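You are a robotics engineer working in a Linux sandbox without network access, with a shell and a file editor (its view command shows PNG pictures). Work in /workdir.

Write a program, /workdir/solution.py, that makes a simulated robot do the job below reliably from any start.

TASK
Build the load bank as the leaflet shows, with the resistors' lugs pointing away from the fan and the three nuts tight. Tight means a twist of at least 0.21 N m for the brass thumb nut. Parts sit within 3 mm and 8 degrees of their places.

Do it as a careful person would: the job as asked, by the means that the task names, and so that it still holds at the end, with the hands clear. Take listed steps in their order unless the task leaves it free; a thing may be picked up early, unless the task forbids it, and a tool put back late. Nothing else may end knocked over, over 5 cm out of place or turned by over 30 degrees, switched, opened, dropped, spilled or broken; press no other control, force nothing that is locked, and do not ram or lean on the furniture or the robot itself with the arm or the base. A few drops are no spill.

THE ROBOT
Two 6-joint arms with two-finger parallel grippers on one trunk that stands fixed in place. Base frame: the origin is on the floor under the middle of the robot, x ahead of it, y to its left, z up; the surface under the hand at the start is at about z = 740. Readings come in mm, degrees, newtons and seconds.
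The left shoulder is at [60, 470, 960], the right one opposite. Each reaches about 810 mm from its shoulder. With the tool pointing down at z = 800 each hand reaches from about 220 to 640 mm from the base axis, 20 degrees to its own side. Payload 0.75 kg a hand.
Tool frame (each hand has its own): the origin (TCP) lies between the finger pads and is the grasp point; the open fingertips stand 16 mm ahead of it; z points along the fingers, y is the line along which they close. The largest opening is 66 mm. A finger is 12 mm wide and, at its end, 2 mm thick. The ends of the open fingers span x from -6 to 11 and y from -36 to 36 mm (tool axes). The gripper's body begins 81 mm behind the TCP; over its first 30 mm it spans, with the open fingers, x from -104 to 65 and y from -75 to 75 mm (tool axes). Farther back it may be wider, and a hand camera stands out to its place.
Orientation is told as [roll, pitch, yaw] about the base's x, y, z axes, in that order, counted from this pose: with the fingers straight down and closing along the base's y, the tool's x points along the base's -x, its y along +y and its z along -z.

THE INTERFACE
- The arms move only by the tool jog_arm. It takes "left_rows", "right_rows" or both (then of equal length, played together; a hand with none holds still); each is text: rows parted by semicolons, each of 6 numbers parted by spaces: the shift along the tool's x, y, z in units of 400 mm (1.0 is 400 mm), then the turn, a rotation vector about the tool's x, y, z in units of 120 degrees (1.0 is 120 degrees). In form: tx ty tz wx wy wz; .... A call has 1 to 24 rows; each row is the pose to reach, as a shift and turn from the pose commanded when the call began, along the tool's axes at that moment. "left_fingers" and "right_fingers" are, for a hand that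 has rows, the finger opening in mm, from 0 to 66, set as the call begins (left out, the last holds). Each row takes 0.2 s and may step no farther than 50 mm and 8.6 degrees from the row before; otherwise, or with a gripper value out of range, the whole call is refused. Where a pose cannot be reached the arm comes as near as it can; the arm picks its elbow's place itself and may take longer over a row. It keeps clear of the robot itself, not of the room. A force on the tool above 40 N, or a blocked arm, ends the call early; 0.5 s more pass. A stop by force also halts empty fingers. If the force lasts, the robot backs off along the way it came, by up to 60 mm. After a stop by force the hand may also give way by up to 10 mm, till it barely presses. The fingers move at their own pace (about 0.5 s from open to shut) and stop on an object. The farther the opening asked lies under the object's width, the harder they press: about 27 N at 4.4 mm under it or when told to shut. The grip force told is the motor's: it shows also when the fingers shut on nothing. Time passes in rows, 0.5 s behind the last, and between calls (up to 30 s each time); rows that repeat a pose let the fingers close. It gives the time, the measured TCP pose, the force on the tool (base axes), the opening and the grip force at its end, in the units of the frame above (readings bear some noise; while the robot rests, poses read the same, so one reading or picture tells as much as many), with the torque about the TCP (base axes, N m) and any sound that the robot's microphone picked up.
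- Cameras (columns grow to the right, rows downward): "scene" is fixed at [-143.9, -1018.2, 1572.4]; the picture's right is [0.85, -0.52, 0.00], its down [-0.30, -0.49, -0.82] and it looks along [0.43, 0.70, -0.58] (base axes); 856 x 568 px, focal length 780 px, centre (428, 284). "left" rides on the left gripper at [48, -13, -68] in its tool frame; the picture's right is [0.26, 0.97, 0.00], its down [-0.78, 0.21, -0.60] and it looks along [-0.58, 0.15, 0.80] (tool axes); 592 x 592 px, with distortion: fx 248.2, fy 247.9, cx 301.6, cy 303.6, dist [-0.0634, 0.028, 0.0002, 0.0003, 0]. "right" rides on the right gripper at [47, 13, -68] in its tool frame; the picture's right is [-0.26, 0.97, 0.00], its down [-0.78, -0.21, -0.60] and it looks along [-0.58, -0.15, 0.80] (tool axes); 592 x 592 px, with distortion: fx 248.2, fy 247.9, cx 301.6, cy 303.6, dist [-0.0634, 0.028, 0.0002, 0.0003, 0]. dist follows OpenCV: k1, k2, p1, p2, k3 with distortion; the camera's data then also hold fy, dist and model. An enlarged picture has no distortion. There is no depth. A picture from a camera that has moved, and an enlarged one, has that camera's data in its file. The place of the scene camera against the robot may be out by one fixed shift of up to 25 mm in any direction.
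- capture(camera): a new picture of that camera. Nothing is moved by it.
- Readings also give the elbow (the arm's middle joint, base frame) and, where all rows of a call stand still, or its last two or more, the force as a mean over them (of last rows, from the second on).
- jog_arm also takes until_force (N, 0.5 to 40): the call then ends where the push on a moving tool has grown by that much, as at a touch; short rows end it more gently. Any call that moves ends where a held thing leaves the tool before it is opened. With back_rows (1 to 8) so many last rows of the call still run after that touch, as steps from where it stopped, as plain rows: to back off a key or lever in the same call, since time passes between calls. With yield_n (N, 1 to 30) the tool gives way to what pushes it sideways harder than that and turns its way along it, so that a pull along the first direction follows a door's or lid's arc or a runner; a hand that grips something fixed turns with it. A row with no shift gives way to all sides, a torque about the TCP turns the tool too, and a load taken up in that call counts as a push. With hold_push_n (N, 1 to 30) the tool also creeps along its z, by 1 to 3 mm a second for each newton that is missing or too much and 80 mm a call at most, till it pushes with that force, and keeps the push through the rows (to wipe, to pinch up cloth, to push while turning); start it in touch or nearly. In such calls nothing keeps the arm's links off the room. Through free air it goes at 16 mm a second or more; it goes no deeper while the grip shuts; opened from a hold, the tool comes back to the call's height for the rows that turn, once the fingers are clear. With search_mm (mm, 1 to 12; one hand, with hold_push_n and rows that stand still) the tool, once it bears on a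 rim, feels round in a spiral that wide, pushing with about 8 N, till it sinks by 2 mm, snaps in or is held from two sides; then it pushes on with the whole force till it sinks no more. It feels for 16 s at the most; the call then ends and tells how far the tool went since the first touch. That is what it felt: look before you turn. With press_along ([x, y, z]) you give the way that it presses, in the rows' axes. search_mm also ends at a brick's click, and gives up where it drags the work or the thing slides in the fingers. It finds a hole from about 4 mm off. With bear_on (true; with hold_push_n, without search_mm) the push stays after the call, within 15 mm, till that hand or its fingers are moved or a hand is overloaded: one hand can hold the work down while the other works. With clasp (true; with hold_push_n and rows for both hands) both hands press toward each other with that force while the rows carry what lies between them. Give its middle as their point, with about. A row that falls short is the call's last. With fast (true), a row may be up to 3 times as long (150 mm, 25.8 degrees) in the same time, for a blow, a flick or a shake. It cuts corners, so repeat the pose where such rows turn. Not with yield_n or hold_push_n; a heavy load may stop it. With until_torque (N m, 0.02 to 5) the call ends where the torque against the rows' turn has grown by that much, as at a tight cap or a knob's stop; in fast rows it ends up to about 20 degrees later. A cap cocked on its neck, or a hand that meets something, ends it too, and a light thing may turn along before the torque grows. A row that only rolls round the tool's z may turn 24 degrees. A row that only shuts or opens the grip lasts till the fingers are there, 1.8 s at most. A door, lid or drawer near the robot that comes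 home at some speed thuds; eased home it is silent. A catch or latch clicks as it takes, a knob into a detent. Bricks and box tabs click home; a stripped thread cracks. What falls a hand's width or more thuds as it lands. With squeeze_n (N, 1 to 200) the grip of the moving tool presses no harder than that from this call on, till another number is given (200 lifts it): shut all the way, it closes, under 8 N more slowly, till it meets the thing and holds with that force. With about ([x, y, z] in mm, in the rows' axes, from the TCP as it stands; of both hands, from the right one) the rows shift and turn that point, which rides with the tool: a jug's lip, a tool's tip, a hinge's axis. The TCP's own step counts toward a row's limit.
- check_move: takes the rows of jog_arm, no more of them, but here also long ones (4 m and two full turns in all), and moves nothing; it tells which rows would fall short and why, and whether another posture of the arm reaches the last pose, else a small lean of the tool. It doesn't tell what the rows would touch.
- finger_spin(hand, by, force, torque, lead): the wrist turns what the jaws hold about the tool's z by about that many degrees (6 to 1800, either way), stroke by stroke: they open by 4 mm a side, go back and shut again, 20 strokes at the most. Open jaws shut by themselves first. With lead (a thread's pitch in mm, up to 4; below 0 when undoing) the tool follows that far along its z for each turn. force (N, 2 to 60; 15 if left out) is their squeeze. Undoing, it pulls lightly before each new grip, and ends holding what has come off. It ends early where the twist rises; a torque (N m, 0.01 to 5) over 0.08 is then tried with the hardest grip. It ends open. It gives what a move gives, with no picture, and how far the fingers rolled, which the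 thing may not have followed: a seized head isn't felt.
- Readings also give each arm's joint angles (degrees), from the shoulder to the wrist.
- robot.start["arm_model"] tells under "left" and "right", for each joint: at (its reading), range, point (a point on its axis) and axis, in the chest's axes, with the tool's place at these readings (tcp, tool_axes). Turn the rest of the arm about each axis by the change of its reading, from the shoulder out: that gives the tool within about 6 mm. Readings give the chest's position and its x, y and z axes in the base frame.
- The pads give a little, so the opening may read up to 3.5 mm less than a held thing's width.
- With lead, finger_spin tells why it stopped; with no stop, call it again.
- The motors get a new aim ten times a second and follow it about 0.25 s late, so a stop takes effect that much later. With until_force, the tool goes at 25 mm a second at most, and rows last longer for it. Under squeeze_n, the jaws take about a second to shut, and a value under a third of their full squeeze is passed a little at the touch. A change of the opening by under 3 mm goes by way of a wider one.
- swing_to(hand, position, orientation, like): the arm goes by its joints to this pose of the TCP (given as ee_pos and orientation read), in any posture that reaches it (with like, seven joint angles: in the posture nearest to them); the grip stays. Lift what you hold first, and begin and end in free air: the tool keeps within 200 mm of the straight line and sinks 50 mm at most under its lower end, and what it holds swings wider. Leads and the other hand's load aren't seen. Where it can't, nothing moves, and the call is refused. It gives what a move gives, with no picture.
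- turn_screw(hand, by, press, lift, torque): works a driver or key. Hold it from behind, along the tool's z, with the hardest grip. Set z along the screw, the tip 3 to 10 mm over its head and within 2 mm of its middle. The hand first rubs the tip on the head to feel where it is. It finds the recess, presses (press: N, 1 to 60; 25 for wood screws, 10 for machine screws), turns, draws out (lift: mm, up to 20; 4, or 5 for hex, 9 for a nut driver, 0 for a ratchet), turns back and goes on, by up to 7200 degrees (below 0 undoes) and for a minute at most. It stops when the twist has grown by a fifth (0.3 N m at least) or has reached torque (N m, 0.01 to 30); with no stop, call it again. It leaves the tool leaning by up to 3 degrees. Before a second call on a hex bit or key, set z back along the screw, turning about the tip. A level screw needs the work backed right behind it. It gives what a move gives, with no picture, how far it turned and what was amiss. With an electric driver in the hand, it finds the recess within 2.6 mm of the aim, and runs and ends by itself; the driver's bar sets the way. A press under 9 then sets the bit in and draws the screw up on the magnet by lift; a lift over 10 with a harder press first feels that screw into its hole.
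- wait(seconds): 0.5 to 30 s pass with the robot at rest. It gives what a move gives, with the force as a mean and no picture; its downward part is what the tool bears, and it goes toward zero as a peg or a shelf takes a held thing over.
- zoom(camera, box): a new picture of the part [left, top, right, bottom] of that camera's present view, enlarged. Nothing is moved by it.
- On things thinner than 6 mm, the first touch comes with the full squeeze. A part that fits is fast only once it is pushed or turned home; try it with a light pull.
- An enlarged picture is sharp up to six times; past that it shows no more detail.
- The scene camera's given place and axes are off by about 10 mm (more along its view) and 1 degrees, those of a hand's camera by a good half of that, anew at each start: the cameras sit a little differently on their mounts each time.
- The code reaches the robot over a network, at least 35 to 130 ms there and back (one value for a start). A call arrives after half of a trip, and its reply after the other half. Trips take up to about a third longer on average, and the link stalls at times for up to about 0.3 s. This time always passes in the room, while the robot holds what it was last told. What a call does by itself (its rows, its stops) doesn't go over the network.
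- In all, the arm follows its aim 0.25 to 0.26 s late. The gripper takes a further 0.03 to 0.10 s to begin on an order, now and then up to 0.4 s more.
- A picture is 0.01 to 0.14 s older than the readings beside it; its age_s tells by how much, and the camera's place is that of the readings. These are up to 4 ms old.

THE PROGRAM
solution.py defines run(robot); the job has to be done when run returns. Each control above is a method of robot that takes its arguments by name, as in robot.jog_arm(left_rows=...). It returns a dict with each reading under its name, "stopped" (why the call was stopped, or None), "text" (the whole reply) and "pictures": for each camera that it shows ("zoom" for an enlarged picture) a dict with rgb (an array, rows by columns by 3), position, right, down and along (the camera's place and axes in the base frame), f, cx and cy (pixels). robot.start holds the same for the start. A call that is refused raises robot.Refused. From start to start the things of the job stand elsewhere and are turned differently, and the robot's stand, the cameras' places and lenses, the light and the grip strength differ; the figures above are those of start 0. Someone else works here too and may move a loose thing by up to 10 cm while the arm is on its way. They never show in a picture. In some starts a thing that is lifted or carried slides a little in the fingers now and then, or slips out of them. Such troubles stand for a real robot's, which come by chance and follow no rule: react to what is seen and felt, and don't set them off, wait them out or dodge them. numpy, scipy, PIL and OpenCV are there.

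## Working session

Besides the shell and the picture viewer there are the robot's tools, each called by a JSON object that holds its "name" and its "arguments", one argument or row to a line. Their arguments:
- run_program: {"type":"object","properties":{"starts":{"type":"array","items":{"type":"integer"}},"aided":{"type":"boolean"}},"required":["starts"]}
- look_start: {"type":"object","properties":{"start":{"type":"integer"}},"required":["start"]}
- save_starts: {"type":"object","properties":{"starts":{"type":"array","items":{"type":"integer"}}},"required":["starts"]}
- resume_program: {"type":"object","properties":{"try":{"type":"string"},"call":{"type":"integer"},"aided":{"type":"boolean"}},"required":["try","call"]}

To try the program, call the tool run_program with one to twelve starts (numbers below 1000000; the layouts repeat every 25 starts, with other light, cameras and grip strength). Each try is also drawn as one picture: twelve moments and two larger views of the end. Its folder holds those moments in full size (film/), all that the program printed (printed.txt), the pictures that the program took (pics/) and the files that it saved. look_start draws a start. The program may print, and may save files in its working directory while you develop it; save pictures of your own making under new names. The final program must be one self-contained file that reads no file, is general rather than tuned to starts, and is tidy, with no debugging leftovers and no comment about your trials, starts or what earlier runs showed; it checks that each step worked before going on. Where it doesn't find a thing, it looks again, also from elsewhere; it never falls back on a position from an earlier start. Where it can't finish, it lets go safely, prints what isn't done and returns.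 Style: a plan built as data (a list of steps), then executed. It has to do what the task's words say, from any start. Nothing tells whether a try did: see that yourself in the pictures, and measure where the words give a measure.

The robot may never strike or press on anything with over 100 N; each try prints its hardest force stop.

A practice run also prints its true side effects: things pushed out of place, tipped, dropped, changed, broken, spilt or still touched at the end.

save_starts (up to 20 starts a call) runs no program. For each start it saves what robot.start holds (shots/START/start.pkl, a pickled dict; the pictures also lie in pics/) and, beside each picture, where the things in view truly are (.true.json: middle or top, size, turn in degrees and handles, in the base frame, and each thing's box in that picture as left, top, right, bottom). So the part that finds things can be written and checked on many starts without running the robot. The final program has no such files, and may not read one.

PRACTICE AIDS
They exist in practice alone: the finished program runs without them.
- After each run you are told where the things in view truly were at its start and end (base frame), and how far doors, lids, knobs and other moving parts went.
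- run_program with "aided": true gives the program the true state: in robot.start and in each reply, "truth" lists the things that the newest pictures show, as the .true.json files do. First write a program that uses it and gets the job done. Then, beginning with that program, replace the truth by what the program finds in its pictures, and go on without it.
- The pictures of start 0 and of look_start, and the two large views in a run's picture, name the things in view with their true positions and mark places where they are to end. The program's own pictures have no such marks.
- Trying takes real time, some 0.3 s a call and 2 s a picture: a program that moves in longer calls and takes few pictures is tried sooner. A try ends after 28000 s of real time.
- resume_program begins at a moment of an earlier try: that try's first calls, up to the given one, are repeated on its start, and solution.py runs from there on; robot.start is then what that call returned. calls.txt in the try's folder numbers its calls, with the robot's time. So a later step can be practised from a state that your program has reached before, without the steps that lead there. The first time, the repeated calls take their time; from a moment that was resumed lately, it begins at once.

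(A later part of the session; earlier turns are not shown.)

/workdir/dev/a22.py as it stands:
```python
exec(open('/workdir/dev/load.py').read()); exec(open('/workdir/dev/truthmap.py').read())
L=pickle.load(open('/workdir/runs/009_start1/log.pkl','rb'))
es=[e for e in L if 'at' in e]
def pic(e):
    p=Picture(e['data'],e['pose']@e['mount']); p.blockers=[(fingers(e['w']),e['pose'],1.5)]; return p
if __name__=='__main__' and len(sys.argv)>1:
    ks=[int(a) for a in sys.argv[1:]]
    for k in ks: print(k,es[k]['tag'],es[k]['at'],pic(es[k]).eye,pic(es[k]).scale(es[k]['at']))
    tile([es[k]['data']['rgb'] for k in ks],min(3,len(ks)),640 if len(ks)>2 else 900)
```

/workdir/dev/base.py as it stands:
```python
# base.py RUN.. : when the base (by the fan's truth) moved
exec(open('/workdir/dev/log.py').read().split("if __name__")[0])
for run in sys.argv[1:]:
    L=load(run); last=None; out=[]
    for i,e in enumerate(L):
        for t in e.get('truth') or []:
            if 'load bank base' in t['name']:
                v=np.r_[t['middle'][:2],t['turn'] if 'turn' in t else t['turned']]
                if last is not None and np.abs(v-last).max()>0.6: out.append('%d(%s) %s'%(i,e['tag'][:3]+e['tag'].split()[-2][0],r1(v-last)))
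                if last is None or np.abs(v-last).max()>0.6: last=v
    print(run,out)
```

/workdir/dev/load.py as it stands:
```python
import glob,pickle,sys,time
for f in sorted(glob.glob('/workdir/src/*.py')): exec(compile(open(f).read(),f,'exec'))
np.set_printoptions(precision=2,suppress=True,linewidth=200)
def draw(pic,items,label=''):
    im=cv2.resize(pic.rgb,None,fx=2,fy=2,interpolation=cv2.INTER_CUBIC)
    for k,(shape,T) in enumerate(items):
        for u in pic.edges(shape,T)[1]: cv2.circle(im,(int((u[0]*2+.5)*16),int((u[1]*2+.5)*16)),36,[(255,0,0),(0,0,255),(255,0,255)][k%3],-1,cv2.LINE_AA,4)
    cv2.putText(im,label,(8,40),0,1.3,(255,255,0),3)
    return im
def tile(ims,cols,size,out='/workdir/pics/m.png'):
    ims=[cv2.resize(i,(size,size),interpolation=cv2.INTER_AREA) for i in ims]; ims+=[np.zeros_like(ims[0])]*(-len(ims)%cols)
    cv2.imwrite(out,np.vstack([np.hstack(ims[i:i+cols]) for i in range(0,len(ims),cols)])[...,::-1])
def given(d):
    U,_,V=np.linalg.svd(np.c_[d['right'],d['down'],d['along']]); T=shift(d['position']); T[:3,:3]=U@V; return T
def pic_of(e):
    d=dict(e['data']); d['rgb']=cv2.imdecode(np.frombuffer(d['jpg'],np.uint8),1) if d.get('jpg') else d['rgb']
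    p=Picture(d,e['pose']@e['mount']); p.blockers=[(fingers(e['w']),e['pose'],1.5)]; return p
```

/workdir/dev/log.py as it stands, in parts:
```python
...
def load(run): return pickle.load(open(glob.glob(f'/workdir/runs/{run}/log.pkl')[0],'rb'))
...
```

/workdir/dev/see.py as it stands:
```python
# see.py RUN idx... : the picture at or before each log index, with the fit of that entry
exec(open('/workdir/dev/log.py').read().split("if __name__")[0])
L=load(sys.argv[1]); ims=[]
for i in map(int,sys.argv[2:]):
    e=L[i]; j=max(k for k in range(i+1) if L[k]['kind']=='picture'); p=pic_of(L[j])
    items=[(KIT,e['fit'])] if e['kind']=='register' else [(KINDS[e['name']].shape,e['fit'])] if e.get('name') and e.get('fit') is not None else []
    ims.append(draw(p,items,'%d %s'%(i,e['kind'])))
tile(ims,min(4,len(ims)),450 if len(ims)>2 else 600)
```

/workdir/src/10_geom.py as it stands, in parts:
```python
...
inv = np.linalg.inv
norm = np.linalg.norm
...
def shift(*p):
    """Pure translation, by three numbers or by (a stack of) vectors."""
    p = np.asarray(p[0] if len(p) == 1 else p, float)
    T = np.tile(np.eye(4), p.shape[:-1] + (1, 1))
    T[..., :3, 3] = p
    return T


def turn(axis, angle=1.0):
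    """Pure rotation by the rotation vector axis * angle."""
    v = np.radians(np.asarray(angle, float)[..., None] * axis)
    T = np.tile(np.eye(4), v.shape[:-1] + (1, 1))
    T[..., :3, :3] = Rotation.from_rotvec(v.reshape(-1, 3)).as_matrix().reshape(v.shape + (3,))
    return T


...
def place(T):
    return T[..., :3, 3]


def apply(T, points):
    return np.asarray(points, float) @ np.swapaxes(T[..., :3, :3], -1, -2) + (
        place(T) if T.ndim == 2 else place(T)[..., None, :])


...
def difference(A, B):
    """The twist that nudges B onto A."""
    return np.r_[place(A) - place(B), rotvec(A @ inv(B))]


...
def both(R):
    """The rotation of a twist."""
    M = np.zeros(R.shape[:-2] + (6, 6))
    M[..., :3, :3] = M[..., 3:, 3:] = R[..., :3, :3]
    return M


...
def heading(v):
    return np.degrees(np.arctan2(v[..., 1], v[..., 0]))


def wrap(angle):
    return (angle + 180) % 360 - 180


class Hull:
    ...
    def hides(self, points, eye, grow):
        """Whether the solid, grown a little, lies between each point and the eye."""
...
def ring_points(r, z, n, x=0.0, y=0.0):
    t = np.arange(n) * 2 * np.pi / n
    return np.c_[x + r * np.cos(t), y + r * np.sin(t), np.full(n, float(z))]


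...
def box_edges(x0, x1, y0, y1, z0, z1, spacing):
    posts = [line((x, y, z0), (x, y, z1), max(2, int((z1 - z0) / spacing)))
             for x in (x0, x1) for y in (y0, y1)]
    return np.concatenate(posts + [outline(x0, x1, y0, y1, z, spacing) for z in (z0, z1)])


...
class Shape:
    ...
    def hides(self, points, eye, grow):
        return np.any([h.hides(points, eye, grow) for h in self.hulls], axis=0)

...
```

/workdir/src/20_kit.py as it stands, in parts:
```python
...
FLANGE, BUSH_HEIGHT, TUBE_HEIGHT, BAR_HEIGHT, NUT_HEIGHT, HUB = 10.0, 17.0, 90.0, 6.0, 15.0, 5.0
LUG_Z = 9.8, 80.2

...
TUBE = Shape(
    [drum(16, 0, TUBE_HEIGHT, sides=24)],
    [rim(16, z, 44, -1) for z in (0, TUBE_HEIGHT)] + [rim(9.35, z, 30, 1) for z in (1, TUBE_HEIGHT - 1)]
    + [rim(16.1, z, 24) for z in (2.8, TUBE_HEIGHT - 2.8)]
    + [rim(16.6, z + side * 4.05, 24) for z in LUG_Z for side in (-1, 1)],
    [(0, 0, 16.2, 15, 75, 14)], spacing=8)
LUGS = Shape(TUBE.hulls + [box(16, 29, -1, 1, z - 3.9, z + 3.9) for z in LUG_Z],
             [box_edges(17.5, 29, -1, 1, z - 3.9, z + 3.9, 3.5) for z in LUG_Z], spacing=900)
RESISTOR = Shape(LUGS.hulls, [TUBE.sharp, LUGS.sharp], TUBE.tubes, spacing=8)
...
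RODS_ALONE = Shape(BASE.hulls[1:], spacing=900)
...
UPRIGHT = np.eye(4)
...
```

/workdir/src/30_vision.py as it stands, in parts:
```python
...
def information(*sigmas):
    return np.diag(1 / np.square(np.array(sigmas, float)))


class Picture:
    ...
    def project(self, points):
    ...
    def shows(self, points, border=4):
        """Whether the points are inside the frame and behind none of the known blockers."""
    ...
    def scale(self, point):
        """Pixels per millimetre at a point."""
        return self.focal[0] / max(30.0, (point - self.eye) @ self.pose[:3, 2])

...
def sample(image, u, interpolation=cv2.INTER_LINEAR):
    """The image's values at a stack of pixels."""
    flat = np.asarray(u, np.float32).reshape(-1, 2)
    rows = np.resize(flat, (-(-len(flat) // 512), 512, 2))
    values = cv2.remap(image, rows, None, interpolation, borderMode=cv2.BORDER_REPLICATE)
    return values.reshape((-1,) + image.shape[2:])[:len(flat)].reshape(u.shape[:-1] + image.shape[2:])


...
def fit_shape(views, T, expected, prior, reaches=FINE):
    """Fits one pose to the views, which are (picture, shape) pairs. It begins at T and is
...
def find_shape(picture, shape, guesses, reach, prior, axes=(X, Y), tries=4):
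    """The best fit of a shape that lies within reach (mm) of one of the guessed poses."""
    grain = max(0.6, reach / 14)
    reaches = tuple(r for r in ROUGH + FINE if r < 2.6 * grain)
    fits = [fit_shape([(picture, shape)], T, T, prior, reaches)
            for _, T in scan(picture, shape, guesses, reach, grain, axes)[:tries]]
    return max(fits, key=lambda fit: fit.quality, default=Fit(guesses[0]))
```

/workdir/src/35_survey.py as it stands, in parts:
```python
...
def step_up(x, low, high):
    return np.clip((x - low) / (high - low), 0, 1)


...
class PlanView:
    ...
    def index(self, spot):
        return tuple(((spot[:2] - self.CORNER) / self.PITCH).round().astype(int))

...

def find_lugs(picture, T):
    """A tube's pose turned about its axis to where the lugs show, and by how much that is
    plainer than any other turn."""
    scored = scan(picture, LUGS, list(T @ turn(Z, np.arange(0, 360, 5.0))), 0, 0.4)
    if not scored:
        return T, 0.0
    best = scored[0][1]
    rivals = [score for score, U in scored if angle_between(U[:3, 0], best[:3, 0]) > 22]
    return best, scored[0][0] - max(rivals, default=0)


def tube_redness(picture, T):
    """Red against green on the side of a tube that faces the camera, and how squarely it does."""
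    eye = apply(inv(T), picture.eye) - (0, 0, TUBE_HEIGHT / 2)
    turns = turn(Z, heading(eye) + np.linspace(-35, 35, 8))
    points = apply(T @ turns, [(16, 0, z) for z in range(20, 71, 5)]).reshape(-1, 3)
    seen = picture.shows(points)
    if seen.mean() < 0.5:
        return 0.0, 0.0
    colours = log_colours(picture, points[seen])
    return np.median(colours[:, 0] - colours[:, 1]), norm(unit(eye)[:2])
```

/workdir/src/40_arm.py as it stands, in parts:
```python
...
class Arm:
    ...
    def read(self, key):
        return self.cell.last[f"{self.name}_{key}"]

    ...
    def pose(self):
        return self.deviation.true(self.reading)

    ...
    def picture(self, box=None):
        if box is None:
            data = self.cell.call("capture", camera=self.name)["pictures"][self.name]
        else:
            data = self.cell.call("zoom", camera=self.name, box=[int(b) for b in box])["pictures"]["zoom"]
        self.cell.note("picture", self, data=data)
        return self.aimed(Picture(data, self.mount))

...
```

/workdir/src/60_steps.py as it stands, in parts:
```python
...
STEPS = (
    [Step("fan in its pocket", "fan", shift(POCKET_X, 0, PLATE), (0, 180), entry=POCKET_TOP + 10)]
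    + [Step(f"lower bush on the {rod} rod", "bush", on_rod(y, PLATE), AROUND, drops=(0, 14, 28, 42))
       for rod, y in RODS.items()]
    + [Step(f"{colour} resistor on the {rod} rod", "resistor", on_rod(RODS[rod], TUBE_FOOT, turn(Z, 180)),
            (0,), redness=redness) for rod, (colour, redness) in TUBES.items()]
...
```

```bash
cd /workdir; sed -i "s/np.r_\[t\['middle'\]\[:2\],t\['turn'\] if 'turn' in t else t\['turned'\]\]/np.r_[t['centre'][:2],t['yaw']]/" dev/base.py; python3 dev/base.py 016_start1 016_start3 016_start5 016_start12; python3 dev/log.py 016_start3 "" 298 357 | cut -c1-120;  python3 dev/log.py 016_start3 spot 0 70
```

```text
016_start1 ['987(nutl) 5.0 7.0 -4.0', '1034(nutl) -5.0 2.0 3.0', '1072(nutl) 10.0 9.0 -9.0']
016_start3 ['960(nutl) 6.0 -2.0 -2.0', '978(nutl) 2.0 -1.0 0.0', '984(nutl) -2.0 0.0 0.0', '1300(nutm) -1.0 0.0 0.0', '1314(nutm) 0.0 0.0 1.0']
016_start5 ['1061(nutl) -1.0 0.0 1.0', '1485(nutr) -1.0 0.0 0.0', '1589(nutr) 0.0 0.0 -1.0']
016_start12 ['1425(nutl) -1.0 0.0 1.0', '1657(nutm) -1.0 0.0 0.0']
## green resistor on the left rod
379 301 l register q0.87 n215 0.6 0.0 -0.3 0.1 0.0 -0.1
381 301 l sight q0.77 -1.4 0.4 2.6 -0.0 -0.2 0.0
382 301 l inspect quality=0.77 count=149.34 miss=[1.46 2.56 0.19]
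## brown resistor on the middle rod
384 301 r leg resistor c0.4 [-158. -384.    0.][8. 8.] seat
390 307 r register q0.99 n100 -0.7 0.1 -0.4 0.1 -0.1 -0.1
394 310 r register q1.00 n54 0.0 -0.0 0.0 0.1 -0.1 0.1
396 310 r sight q0.80 -1.1 -1.2 2.1 -0.0 -0.1 -0.0
399 313 r at grasp -1.0 -0.9 -0.1 0.1 -0.0 -0.1 F[ 2. -0.  7.]
400 315 r shut w31.1 f33.5
403 317 r hold q0.53 0.7 0.0 0.8 -0.0 0.0 0.1
407 324 r register q0.89 n161 0.2 -0.2 -0.1 0.0 -0.1 0.1
409 324 r hold q0.56 -0.1 0.0 -0.1 -0.0 -0.1 -0.4
410 324 r register q0.92 n87 0.0 0.2 0.5 -0.0 0.0 -0.0
418 333 r lined up -0.5 -0.6 1.1 0.3 -0.4 0.3 F[23. 27.  7.]
420 333 r hold q0.55 -0.0 0.0 -0.0 -0.0 0.0 -0.1
422 335 r plunge -0.6 -0.5 -14.8 -0.1 0.1 0.1 F[15. 18.  3.]
424 335 r hold q0.58 -0.0 -0.0 0.2 0.0 0.1 0.1
425 335 r led in beside=0.9 depth=8.9 turned=0.43
427 337 r descend 0.4 -0.0 -2.6 0.0 0.1 -0.3 F[5. 6. 5.]
429 339 r descend -1.0 -0.9 -4.1 -0.4 0.2 -0.3 F[6. 6. 4.]
431 341 r descend -1.3 -0.6 -2.5 -0.1 0.4 0.2 F[5. 6. 5.]
436 346 r descend -0.7 -0.3 1.5 0.2 0.1 0.0 F[ 0. -1.  9.]
438 346 r hold q0.48 0.5 0.1 -0.2 -0.0 0.1 0.2
442 353 r register q0.85 n176 -0.4 0.2 -0.4 0.0 -0.1 0.1
444 353 r sight q0.78 -1.6 0.2 2.1 0.1 -0.0 100.0
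445 353 r inspect quality=0.78 count=154.84 miss=[  1.62   2.15 100.  ]
449 356 r register q0.89 n150 0.2 -0.3 0.0 -0.0 -0.1 0.0
451 356 r sight q0.77 -1.4 0.4 1.7 -0.2 -0.3 -0.0
452 356 r inspect quality=0.77 count=148.59 miss=[1.44 1.71 0.33]
## black resistor on the right rod
454 356 l leg resistor c3.9 [131. 113.   0.][38. 38.][-150.  -55.    0.]
## 
25 35 l spot [ 86. 315.] nut [ 78. 343.  14.] tilt 90
27 35 l spot [-176.5   82.5] nut [-177.   86.    0.] tilt 0
29 35 l spot [-59.  167.5] resistor [-65. 174.   0.] tilt 0
31 35 l spot [ 86.  282.5]
33 35 l spot [-44. 365.] bush [-48. 363.   0.] tilt 0
39 42 l spot [ 83.5 255. ] tie bar [ 75. 250.  12.] tilt 0
41 42 l spot [158.5 110. ] resistor [131. 113.   0.] tilt 0
43 42 l spot [148.5 187.5] nut [137. 184.   0.] tilt 0
45 42 l spot [ 33.5 192.5] bush [ 26. 191.   0.] tilt 0
53 53 r spot [ 156. -175.] fan [ 129. -177.    0.] tilt 0
55 53 r spot [-179. -270.] nut [-183. -267.    0.] tilt 0
57 53 r spot [136. -10.] bush [125. -13.   0.] tilt 0
59 53 r spot [-121.5 -315. ] bush [-125. -303.   17.] tilt 180
61 53 r spot [-121.5 -252.5] bush [-125. -243.   17.] tilt 180
63 53 r spot [-121.5 -187.5] bush [-125. -182.   17.] tilt 180
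69 61 r spot [-179.  -452.5] resistor [-158. -384.    0.] tilt 0
```

```bash
cd /workdir; python3 dev/see.py 016_start3 69 396 403 409 438 444 451 25
```

```text
(no output)
```

View /workdir/pics/m.png

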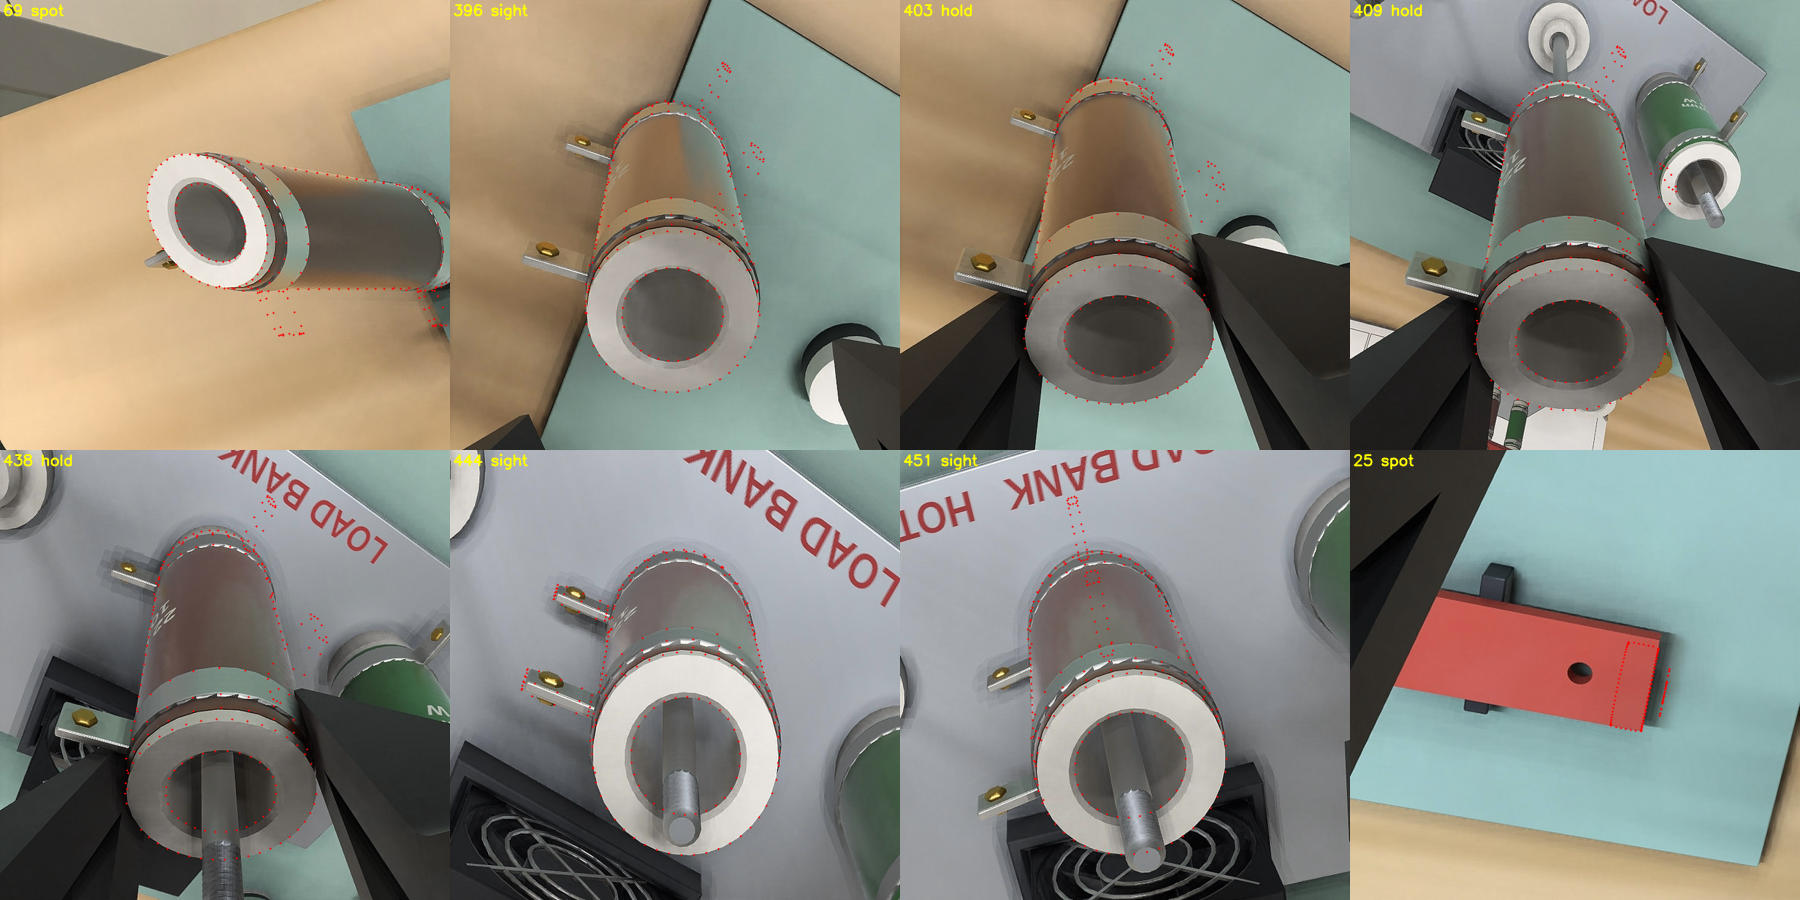

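```bash
cd /workdir; cat > dev/b4.py <<'E'
exec(open('/workdir/dev/log.py').read().split("if __name__")[0])
ims=[]; V=[]
for run in ['016_start1','016_start3','016_start5','016_start12']:
    L=load(run)
    for i,e in enumerate(L):
        if e['kind']=='inspect' and 'resistor' in e['tag']:
            s=[s for s in STEPS if s.title==e['tag']][0]; j=max(k for k in range(i) if L[k]['kind']=='picture'); p=pic_of(L[j]); p.blockers.append((RODS_ALONE,UPRIGHT,.7))
            V.append((p,s.seat,L[i-1]['fit'])); print(run,i,difference(L[i-1]['fit'],s.seat)[:5],(L[i-1]['fit'][:3,3]-s.seat[:3,3])@p.pose[:3,:3])
pickle.dump(V,open('/tmp/tubes.pkl','wb'))
for p,T,F in V[:2]+V[4:5]:
    im=draw(p,[(RESISTOR,T)]); ims.append(im)
tile(ims,3,640)
E
python3 dev/b4.py
```

```text
016_start1 473 [0.05 1.1  0.67 0.54 0.02] [ 0.97  0.6  -0.6 ]
016_start1 530 [-0.14  2.03 -0.15  0.27  0.19] [1.83 0.49 0.76]
016_start1 584 [ 0.94  0.47 -0.96 -0.24  0.02] [ 0.29 -0.54  1.29]
016_start3 382 [-1.4   0.41  2.56 -0.   -0.19] [-0.51  1.08 -2.69]
016_start3 445 [-1.6   0.23  2.15  0.09 -0.  ] [ 1.07  0.58 -2.4 ]
016_start3 452 [-1.4   0.37  1.71 -0.2  -0.26] [-0.03 -0.13 -2.23]
016_start3 569 [-0.93  0.54  0.12  0.07  0.22] [-0.52 -0.68 -0.67]
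016_start5 445 [ 0.37  0.4  -0.1   0.12  0.07] [ 0.54 -0.01  0.09]
016_start5 506 [-1.39 -0.77  0.44 -0.53  0.13] [ 1.59  0.3  -0.31]
016_start5 635 [-1.39 -0.72  1.45 -0.08 -0.12] [-0.35 -0.37 -2.07]
016_start12 520 [-1.02  1.42  1.28 -0.1   0.3 ] [-1.33  1.42 -0.97]
016_start12 529 [-0.8   0.99  0.33 -0.09  0.05] [ 0.77 -0.56 -0.91]
016_start12 596 [-1.52  0.16 -0.5  -0.21 -0.09] [ 0.82 -1.23 -0.63]
016_start12 656 [-0.11 -1.32  3.03 -0.17  0.13] [ 1.37  1.62 -2.54]
016_start12 715 [ 0.13 -2.08  1.05 -0.55 -0.5 ] [ 1.48 -0.08 -1.8 ]
```

View /workdir/pics/m.png

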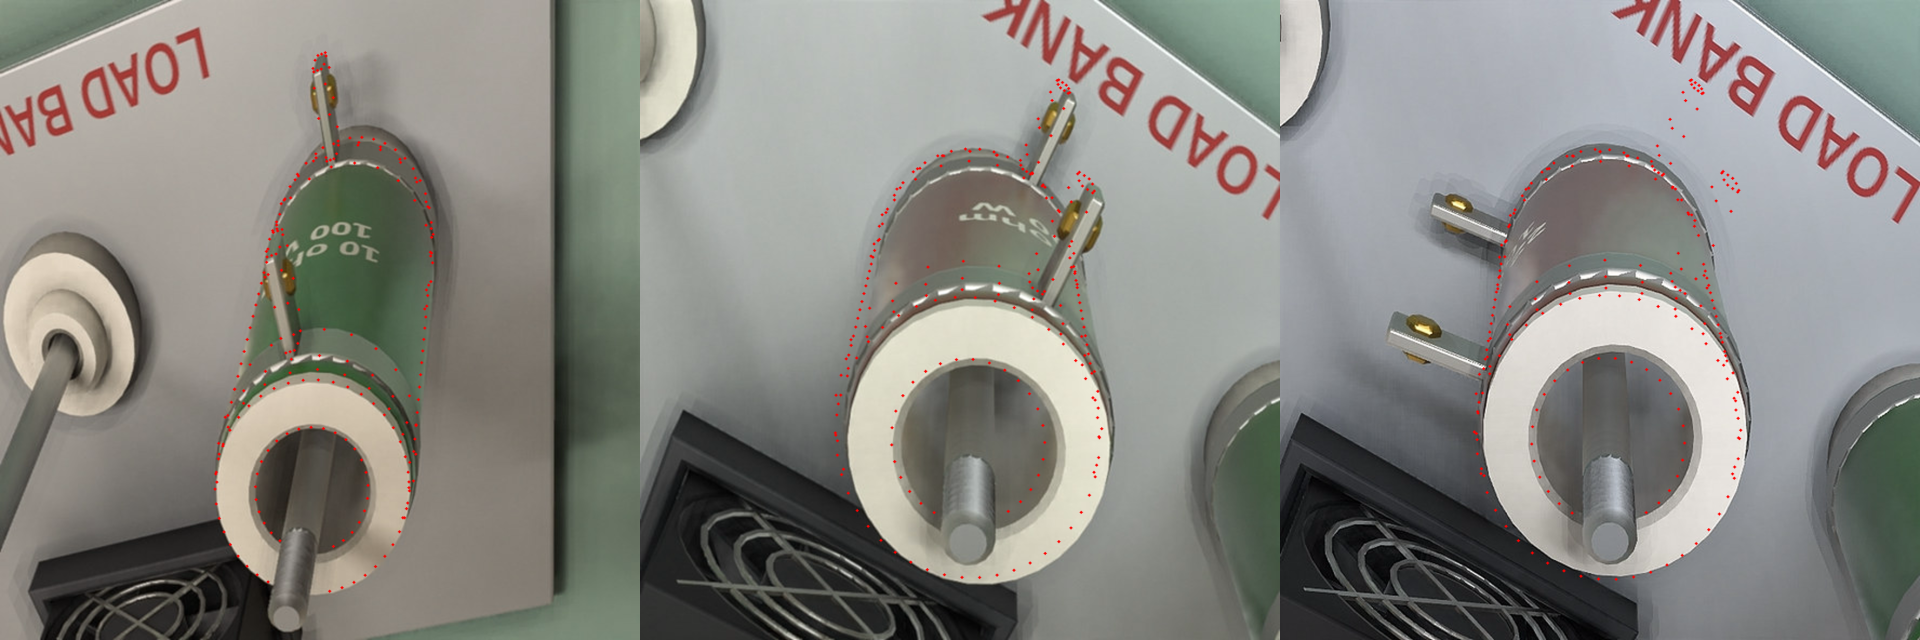

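```bash
cd /workdir; python3 - <<'E'
import re
p='src/35_survey.py'; s=open(p).read()
a=s.index('def find_lugs'); b=s.index('def tube_redness')
s=s[:a]+'''def find_lugs(picture, T):
    """A tube's pose turned about its axis to where the lugs and their brass screws show, and by
    how much that is plainer than any other turn (two for each lug that is beyond doubt)."""
    yaws, eye = np.arange(0, 360, 4.0), apply(inv(T), picture.eye)
    colours = np.log(cv2.GaussianBlur(picture.rgb, (0, 0), 0.3 * picture.scale(place(T))) + 6.0)
    brass = step_up(colours[..., 1] - colours[..., 2], 0.55, 0.85) * (colours[..., 0] > colours[..., 1])
    scores = np.zeros(len(yaws))
    for z in LUG_Z:
        screws = apply(turn(Z, yaws), [(SCREW_X, side * 2.2, z) for side in (-1, 1)])
        screws = screws[np.arange(len(yaws)), np.argmin(norm(screws - eye, axis=2), 1)]
        seen = picture.shows(apply(T, screws)) & ~TUBE.hides(screws, eye, 2)
        around = apply(T, screws[:, None] + np.mgrid[-2:3, -2:3, -2:3].reshape(3, -1).T * 0.9)
        scores += seen * (2.5 * step_up(sample(brass.astype(np.float32), picture.project(around)).mean(1), 0, 0.45) - 1)
    fits = []
    for _ in range(3):
        k = np.argmax(scores)
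        U = T @ turn(Z, yaws[k])
        M = both(U).T
        fit = fit_shape([(picture, LUGS)], U, U, M.T @ information(0.3, 0.3, 0.5, 0.1, 0.1, 6) @ M)
        yaw = heading((inv(T) @ fit.pose)[:3, 0])
        fits.append((scores[k] + 1.5 * (fit.quality - 0.45) * step_up(fit.count, 0, 12), T @ turn(Z, yaw)))
        scores[np.abs(wrap(yaws - yaws[k])) < 26] = -9
    (first, best), (second, _), _ = sorted(fits, key=lambda option: -option[0])
    return best, first - max(second, 0)


'''+s[b:]
open(p,'w').write(s)
p='src/20_kit.py'; s=open(p).read()
s=s.replace("LUG_Z = 9.8, 80.2","LUG_Z, SCREW_X = (9.8, 80.2), 24.0")
open(p,'w').write(s)
E
cat > dev/b5.py <<'E'
exec(open('/workdir/dev/log.py').read().split("if __name__")[0])
import os
if not os.path.exists('/tmp/lugs.pkl'):
  D=[]
  for run in ['016_start1','016_start3','016_start5','016_start12']:
    L=load(run)
    for i,e in enumerate(L):
        if e.get('name')=='resistor' and e['kind'] in('spot','sight','hold'):
            j=max(k for k in range(i) if L[k]['kind']=='picture'); m=apply(e['frame']@e['fit'],(0,0,45))
            ts=[t for t in L[j]['truth'] if 'resistor' in t['name'] and norm(np.array(t['centre'])-m)<30]
            if ts: D.append((run,i,e['kind'],L[j],e['fit'],ts[0]['yaw']-90))
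  pickle.dump(D,open('/tmp/lugs.pkl','wb'))
D=pickle.load(open('/tmp/lugs.pkl','rb')); out={}; bad=[]; t0=time.time()
for run,i,kind,pe,T,yaw in D:
    p=pic_of(pe); U,pl=find_lugs(p,T@turn(Z,np.random.uniform(0,360))); err=wrap(heading(U[:3,0])-yaw)
    out.setdefault(kind,[]).append('%.0f/%.1f'%(err,pl))
    if abs(err)>5 or pl<0.8: bad.append(draw(p,[(RESISTOR,U)],'%s %d %.0f %.1f'%(run[9:],i,err,pl)))
for k,v in out.items(): print(k,' '.join(v))
print((time.time()-t0)/len(D),len(bad))
if bad: tile(bad[:12],4,400)
E
python3 dev/b5.py
```

```text
spot 53/0.0 151/-1.1 11/0.0 -80/0.0 -37/0.0 -1/-0.1 -8/0.0 82/-0.0 112/-0.1 -101/0.0 -5/-0.5
sight 0/0.7 172/0.0 129/0.0 -174/-1.0 0/0.7 86/-1.0 73/0.0 -61/0.0 123/-0.0 115/-1.1 0/0.8 103/0.1 -2/0.3 1/-0.8 -10/0.0 -52/0.0 92/0.0 173/-0.0 -172/-1.0 -72/0.1 90/-1.1 -158/-0.1 -0/-0.6 -3/-0.9 -1/0.2 -3/-0.8 -61/0.0 -57/0.0
hold 1/1.5 0/1.2 5/0.5 1/0.9 4/0.6 1/1.3 -1/1.1 -0/1.0 99/0.0 94/0.0 -168/0.0 101/0.0 96/0.0 -1/1.0 -1/0.5 53/0.0 143/0.0 53/0.0 -87/0.0 -85/0.0 84/0.0 119/0.0 118/0.0 128/0.0 80/0.0 1/2.2 1/2.3 1/2.8 1/2.3 1/2.4 -117/0.0 -109/0.0 -118/0.0 -118/0.0 -117/0.0 -92/0.0 -87/0.0 135/0.0 -114/0.0 133/0.0 136/0.0 133/0.0 113/1.5 -71/0.0 -21/0.0 -69/0.0 62/0.0 -68/0.0 101/0.0 0/0.4 -1/0.6 159/0.0 -1/0.5 -128/0.0 -68/0.0 -70/0.0 -71/0.0 -68/0.0 38/0.0 7/0.0 -21/0.0 -90/0.0 -89/0.0 -89/0.0
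0.028530928695086135 90
```

View /workdir/pics/m.png

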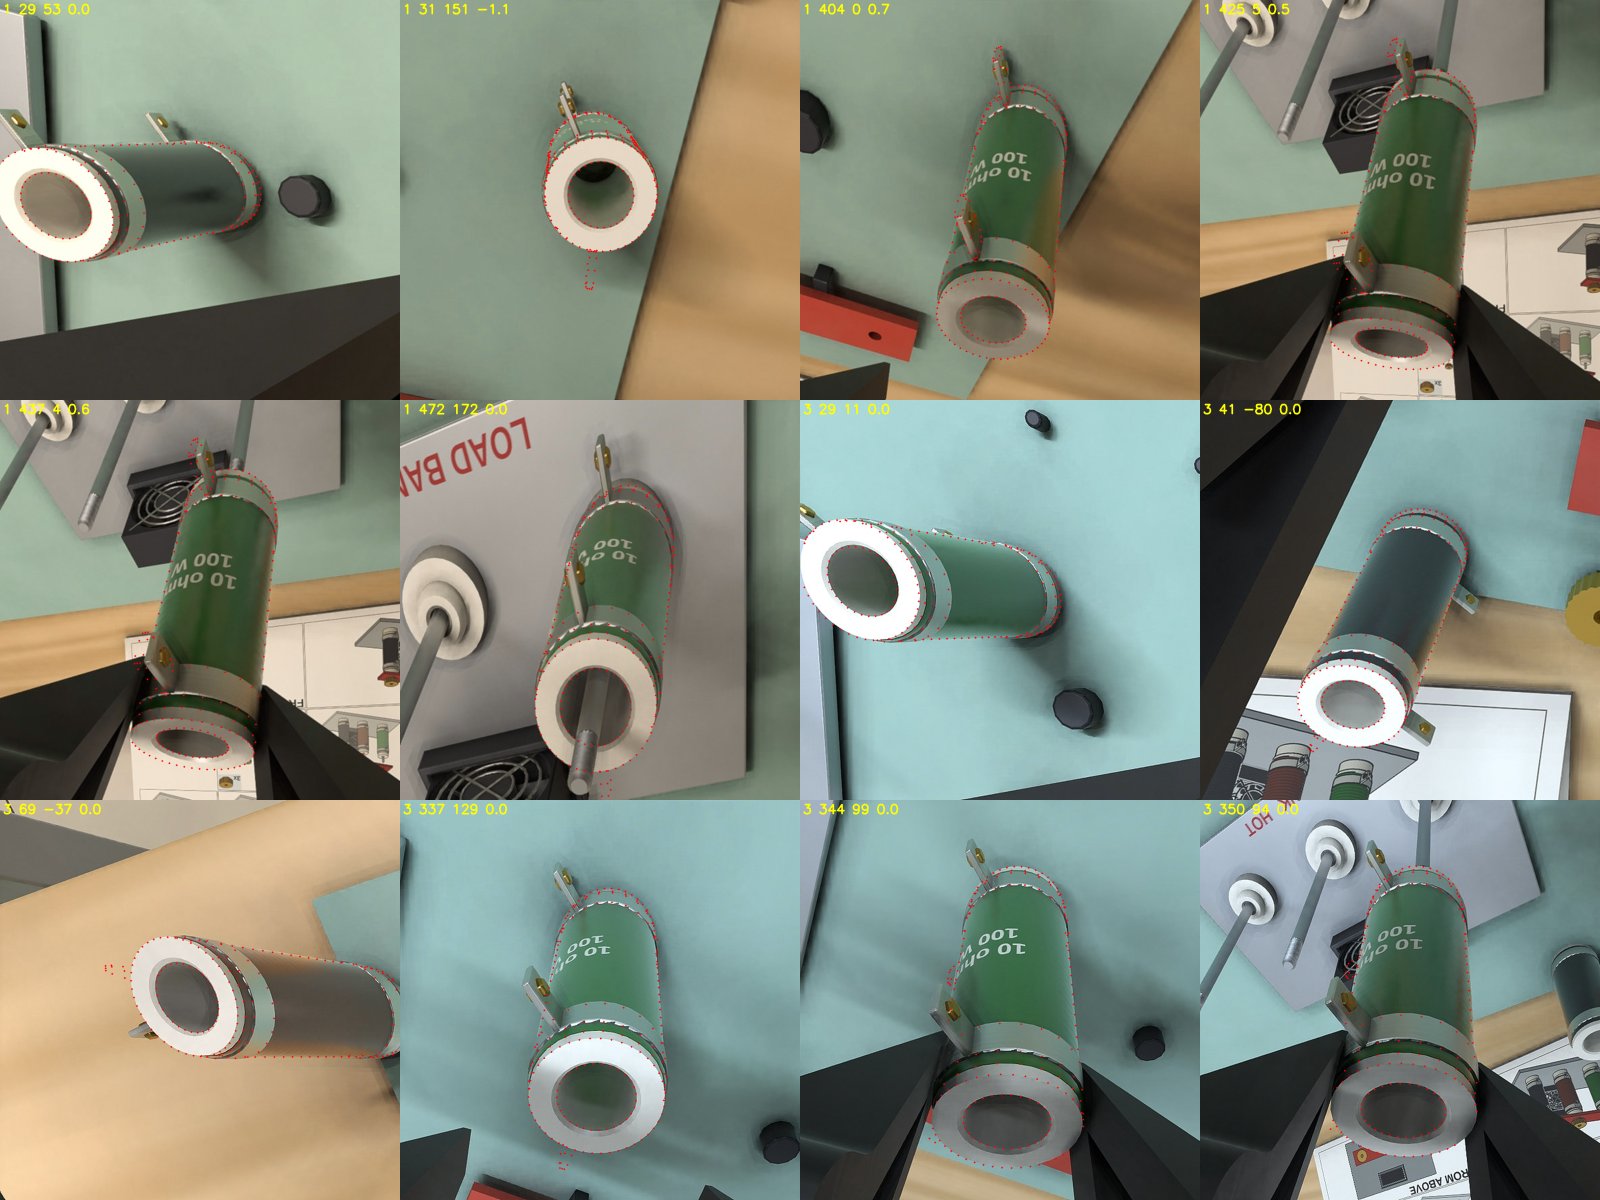

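```bash
cd /workdir; cat > dev/b6.py <<'E'
exec(open('/workdir/dev/log.py').read().split("if __name__")[0])
D=pickle.load(open('/tmp/lugs.pkl','rb')); ims=[]
for run,i,kind,pe,T,yaw in D:
    if (run[9:],i) in (('3',344),('3',403)):
        p=pic_of(pe); U=T@turn(Z,wrap(yaw-heading(T[:3,0])))
        f=find_shape(p,RESISTOR,[U@shift(0,0,dz) for dz in (-3,-1.5,0,1.5,3)],4,information(8,8,8,5,5,5),tries=5); print(f.quality,difference(f.pose,U))
        im=draw(p,[(RESISTOR,f.pose)])
        for z in LUG_Z:
            for s in(-1,1):
                u=p.project(apply(f.pose,(24,s*2.2,z))); cv2.circle(im,(int(u[0]*2),int(u[1]*2)),5,(0,0,255),1); print(p.rgb[int(u[1]),int(u[0])])
        ims.append(im)
tile(ims,2,950)
E
python3 dev/b6.py; cat dev/dims.py | head -30
```

```text
0.6492713819083558 [ 0.05 -0.08 -0.04 -0.1  -0.03 -0.57]
[131 157 141]
[123 129 110]
[67 79 43]
[82 86 87]
0.6928070485328153 [-0.06  0.11 -0.14  0.03  0.08  0.43]
[146 100  42]
[163 151 133]
[130  84  30]
[101  98  94]
import sys; _a=sys.argv; sys.argv=sys.argv[:1]
exec(open('/workdir/dev/a22.py').read()); sys.argv=_a
def raw_edges(shape,eye):
    found=[shape.sharp]
    for x,y,r,z0,z1,n in shape.tubes:
        away=eye[:2]-(x,y)
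        for side in(-1,1):
            a=np.arctan2(away[1],away[0])+side*np.arccos(min(1,r/norm(away))); px,py=x+r*np.cos(a),y+r*np.sin(a); found.append(line((px,py,z0),(px,py,z1),n))
    return np.concatenate(found)
def fit_dims(make,p0,ps,T0,pre=8,sig=(.3,.3,.3,.05,.05,.05),free=(5,5,.2,.1,.1,20),reaches=(2,1.5,1,.7,.5,.4,.4,.3,.3),hold=.7):
    names=list(p0); p=np.array([p0[k] for k in names],float); P0=p.copy(); n=len(p); m=len(ps); x=np.zeros(6+6*m)
    prior=np.r_[np.full(n,1/hold**2),1/np.square(free),np.tile(1/np.square(sig),m)]
    mk=lambda p:make(**dict(zip(names,p)))
    for j,pc in enumerate(ps):
        if pre:
            Tj=scan(pc,mk(p),[shift(pc.pose[:3,2]*d)@T0 for d in range(-6,7,1)],pre,.3,pc.pose[:3,:2].T)[0][1]; x[6+6*j:12+6*j]=difference(Tj,T0)
    for reach in reaches:
        A=[];b=[];W=[]; S=mk(p); Ss=[mk(p+.01*np.eye(n)[i]) for i in range(n)]
        for j,pc in enumerate(ps):
            T=nudge(T0,x[:6]+x[6+6*j:12+6*j]); eye=apply(inv(T),pc.eye); E=raw_edges(S,eye); keep=~S.hides(E[:,:3],eye,-.25)&pc.shows(apply(T,E[:,:3]))
            E=moved(T,E[keep]); pts=E[:,:3]; u=pc.project(pts); nn=unit(pc.project(pts+.01*E[:,3:6])-u)[:,::-1]*(1,-1); br=np.sign(np.sum((pc.project(pts+.01*E[:,6:9])-u)*nn,1))
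            sc=pc.scale(pts.mean(0)); off,con=match_edges(pc,u,nn,br,max(3,reach*sc))
            sl=np.stack([np.sum((pc.project(pts+.01*a)-u)*nn,1)/.01 for a in(X,Y,Z)],1); Jp=np.c_[sl,np.radians(np.cross(pts-place(T),sl))]
            Jd=np.stack([np.sum((pc.project(apply(T,raw_edges(s,eye)[keep,:3]))-u)*nn,1)/.01 for s in Ss],1)
            J=np.zeros((len(u),n+6+6*m)); J[:,:n]=Jd; J[:,n:n+6]=Jp; J[:,n+6+6*j:n+12+6*j]=Jp
            A.append(J/sc); b.append(off/sc); W.append(np.clip((con-1.2)/4,0,1))
        A=np.concatenate(A);b=np.concatenate(b);W=np.concatenate(W); d=np.zeros(A.shape[1])
        for it in range(5):
            w=W/(1+((b-A@d)/(reach/4))**2)/.2**2; H=A.T@(w[:,None]*A)+np.diag(prior); d=np.linalg.solve(H,A.T@(w*b)-prior*np.r_[p-P0,x])
        p=p+d[:n]; x=x+d[n:]
```

View /workdir/pics/m.png

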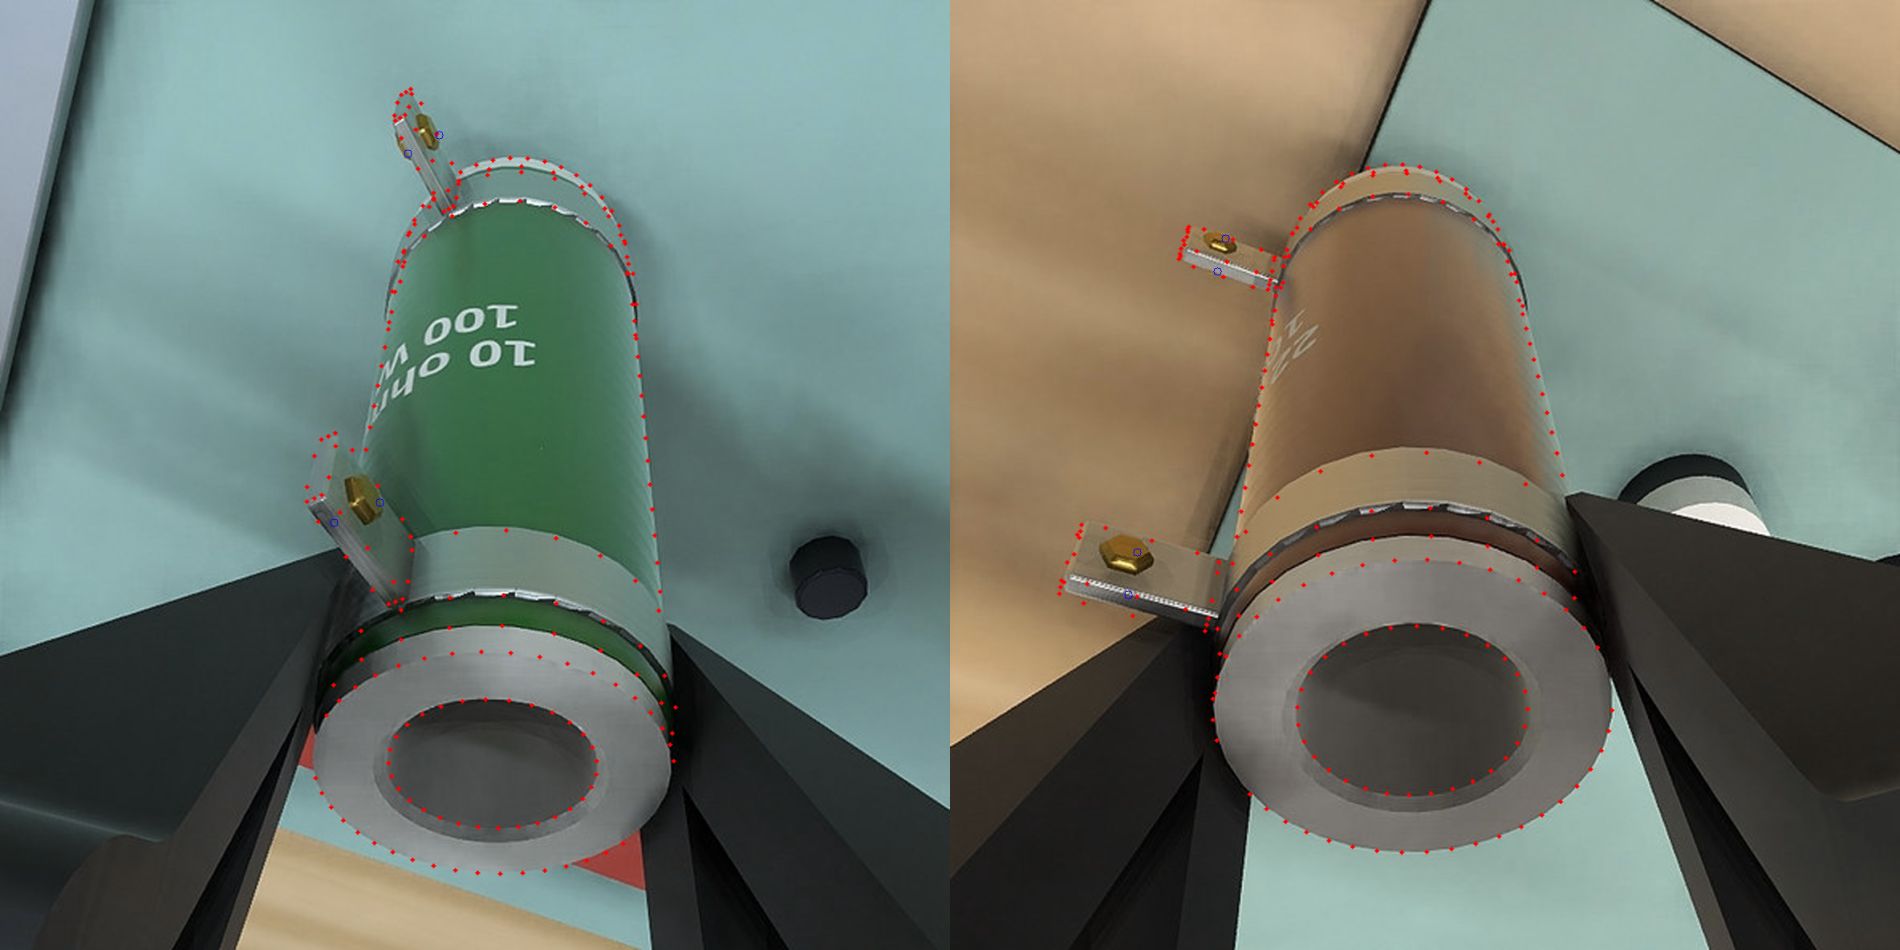

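```bash
cd /workdir; python3 - <<'E'
p='src/35_survey.py'; s=open(p).read()
a=s.index('    yaws, eye = np.arange(0, 360, 4.0)'); b=s.index('    fits = []\n    for _ in range(3):')
s=s[:a]+'''    yaws, eye = np.arange(0, 360, 4.0), apply(inv(T), picture.eye)
    colours = np.log(cv2.GaussianBlur(picture.rgb, (0, 0), 0.35 * picture.scale(place(T))) + 6.0)
    yellow = (colours[..., :2].min(-1) - colours[..., 2]).astype(np.float32)
    near, far = (apply(picture.pose, points) - picture.eye for points in (
        np.r_[ring_points(1.4, 0, 8), ring_points(0.6, 0, 4)], ring_points(5, 0, 16)))
    scores = np.zeros(len(yaws))
    for z in LUG_Z:
        screws = apply(turn(Z, yaws), [(SCREW_X, side * 1.7, z) for side in (-1, 1)])
        screws = screws[np.arange(len(yaws)), np.argmin(norm(screws - eye, axis=2), 1)]
        seen = picture.shows(apply(T, screws)) & ~TUBE.hides(screws, eye, 2)
        inner, outer = (np.percentile(sample(yellow, picture.project(apply(T, screws)[:, None] + ring)), 75, 1)
                        for ring in (near, far))
        scores += seen * (2.5 * step_up(np.minimum(inner - outer, inner - 0.2), 0.05, 0.45) - 1)
'''+s[b:]
open(p,'w').write(s)
p='src/20_kit.py'; s=open(p).read()
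s=s.replace("(9.8, 80.2), 24.0","(9.8, 80.2), 24.6").replace("box_edges(17.5, 29, -1, 1, z - 3.9, z + 3.9, 3.5)","box_edges(17.5, 28.8, -1, 1, z - 3.9, z + 3.9, 2.5)")
open(p,'w').write(s)
E
python3 dev/b5.py
```

```text
spot 1/3.4 -0/1.4 1/1.0 -0/3.7 -34/-0.0 -1/0.9 -16/0.0 1/2.8 0/1.9 -102/0.0 -0/1.6
sight 1/3.3 2/2.4 1/1.5 0/2.3 0/3.3 1/1.6 1/1.7 -80/0.0 1/3.5 0/1.2 0/2.2 1/3.0 -1/2.0 1/-0.0 -35/0.0 -60/0.0 0/3.2 0/1.4 -1/0.9 -0/1.7 -0/0.6 -1/3.0 -1/3.0 0/3.1 -1/0.4 0/0.2 -29/0.0 0/1.6
hold 1/3.4 1/3.5 1/3.6 1/3.6 1/3.6 1/3.5 -0/3.5 4/2.9 1/2.3 -0/3.0 -1/2.8 0/2.8 0/2.5 -0/3.2 -0/2.9 -0/2.9 -0/3.1 1/3.3 -49/0.0 -26/0.0 0/3.3 -0/2.7 0/2.6 -0/2.4 0/2.3 1/3.5 1/3.5 1/3.5 1/3.4 2/3.4 -101/0.0 -115/0.0 1/0.0 -114/0.0 -8/0.0 -83/0.0 -62/0.0 -1/1.4 -3/1.0 -1/1.2 -3/1.9 -158/0.1 0/1.5 0/1.8 3/1.7 -0/1.6 91/0.0 -70/0.0 -1/1.1 -1/3.2 -1/3.1 -2/3.3 -2/3.3 -1/2.7 -67/0.0 0/0.3 -66/0.0 -41/0.0 -19/0.0 -61/0.0 -23/0.0 -4/0.0 -60/0.0 -64/0.0
0.04103999693416855 33
```

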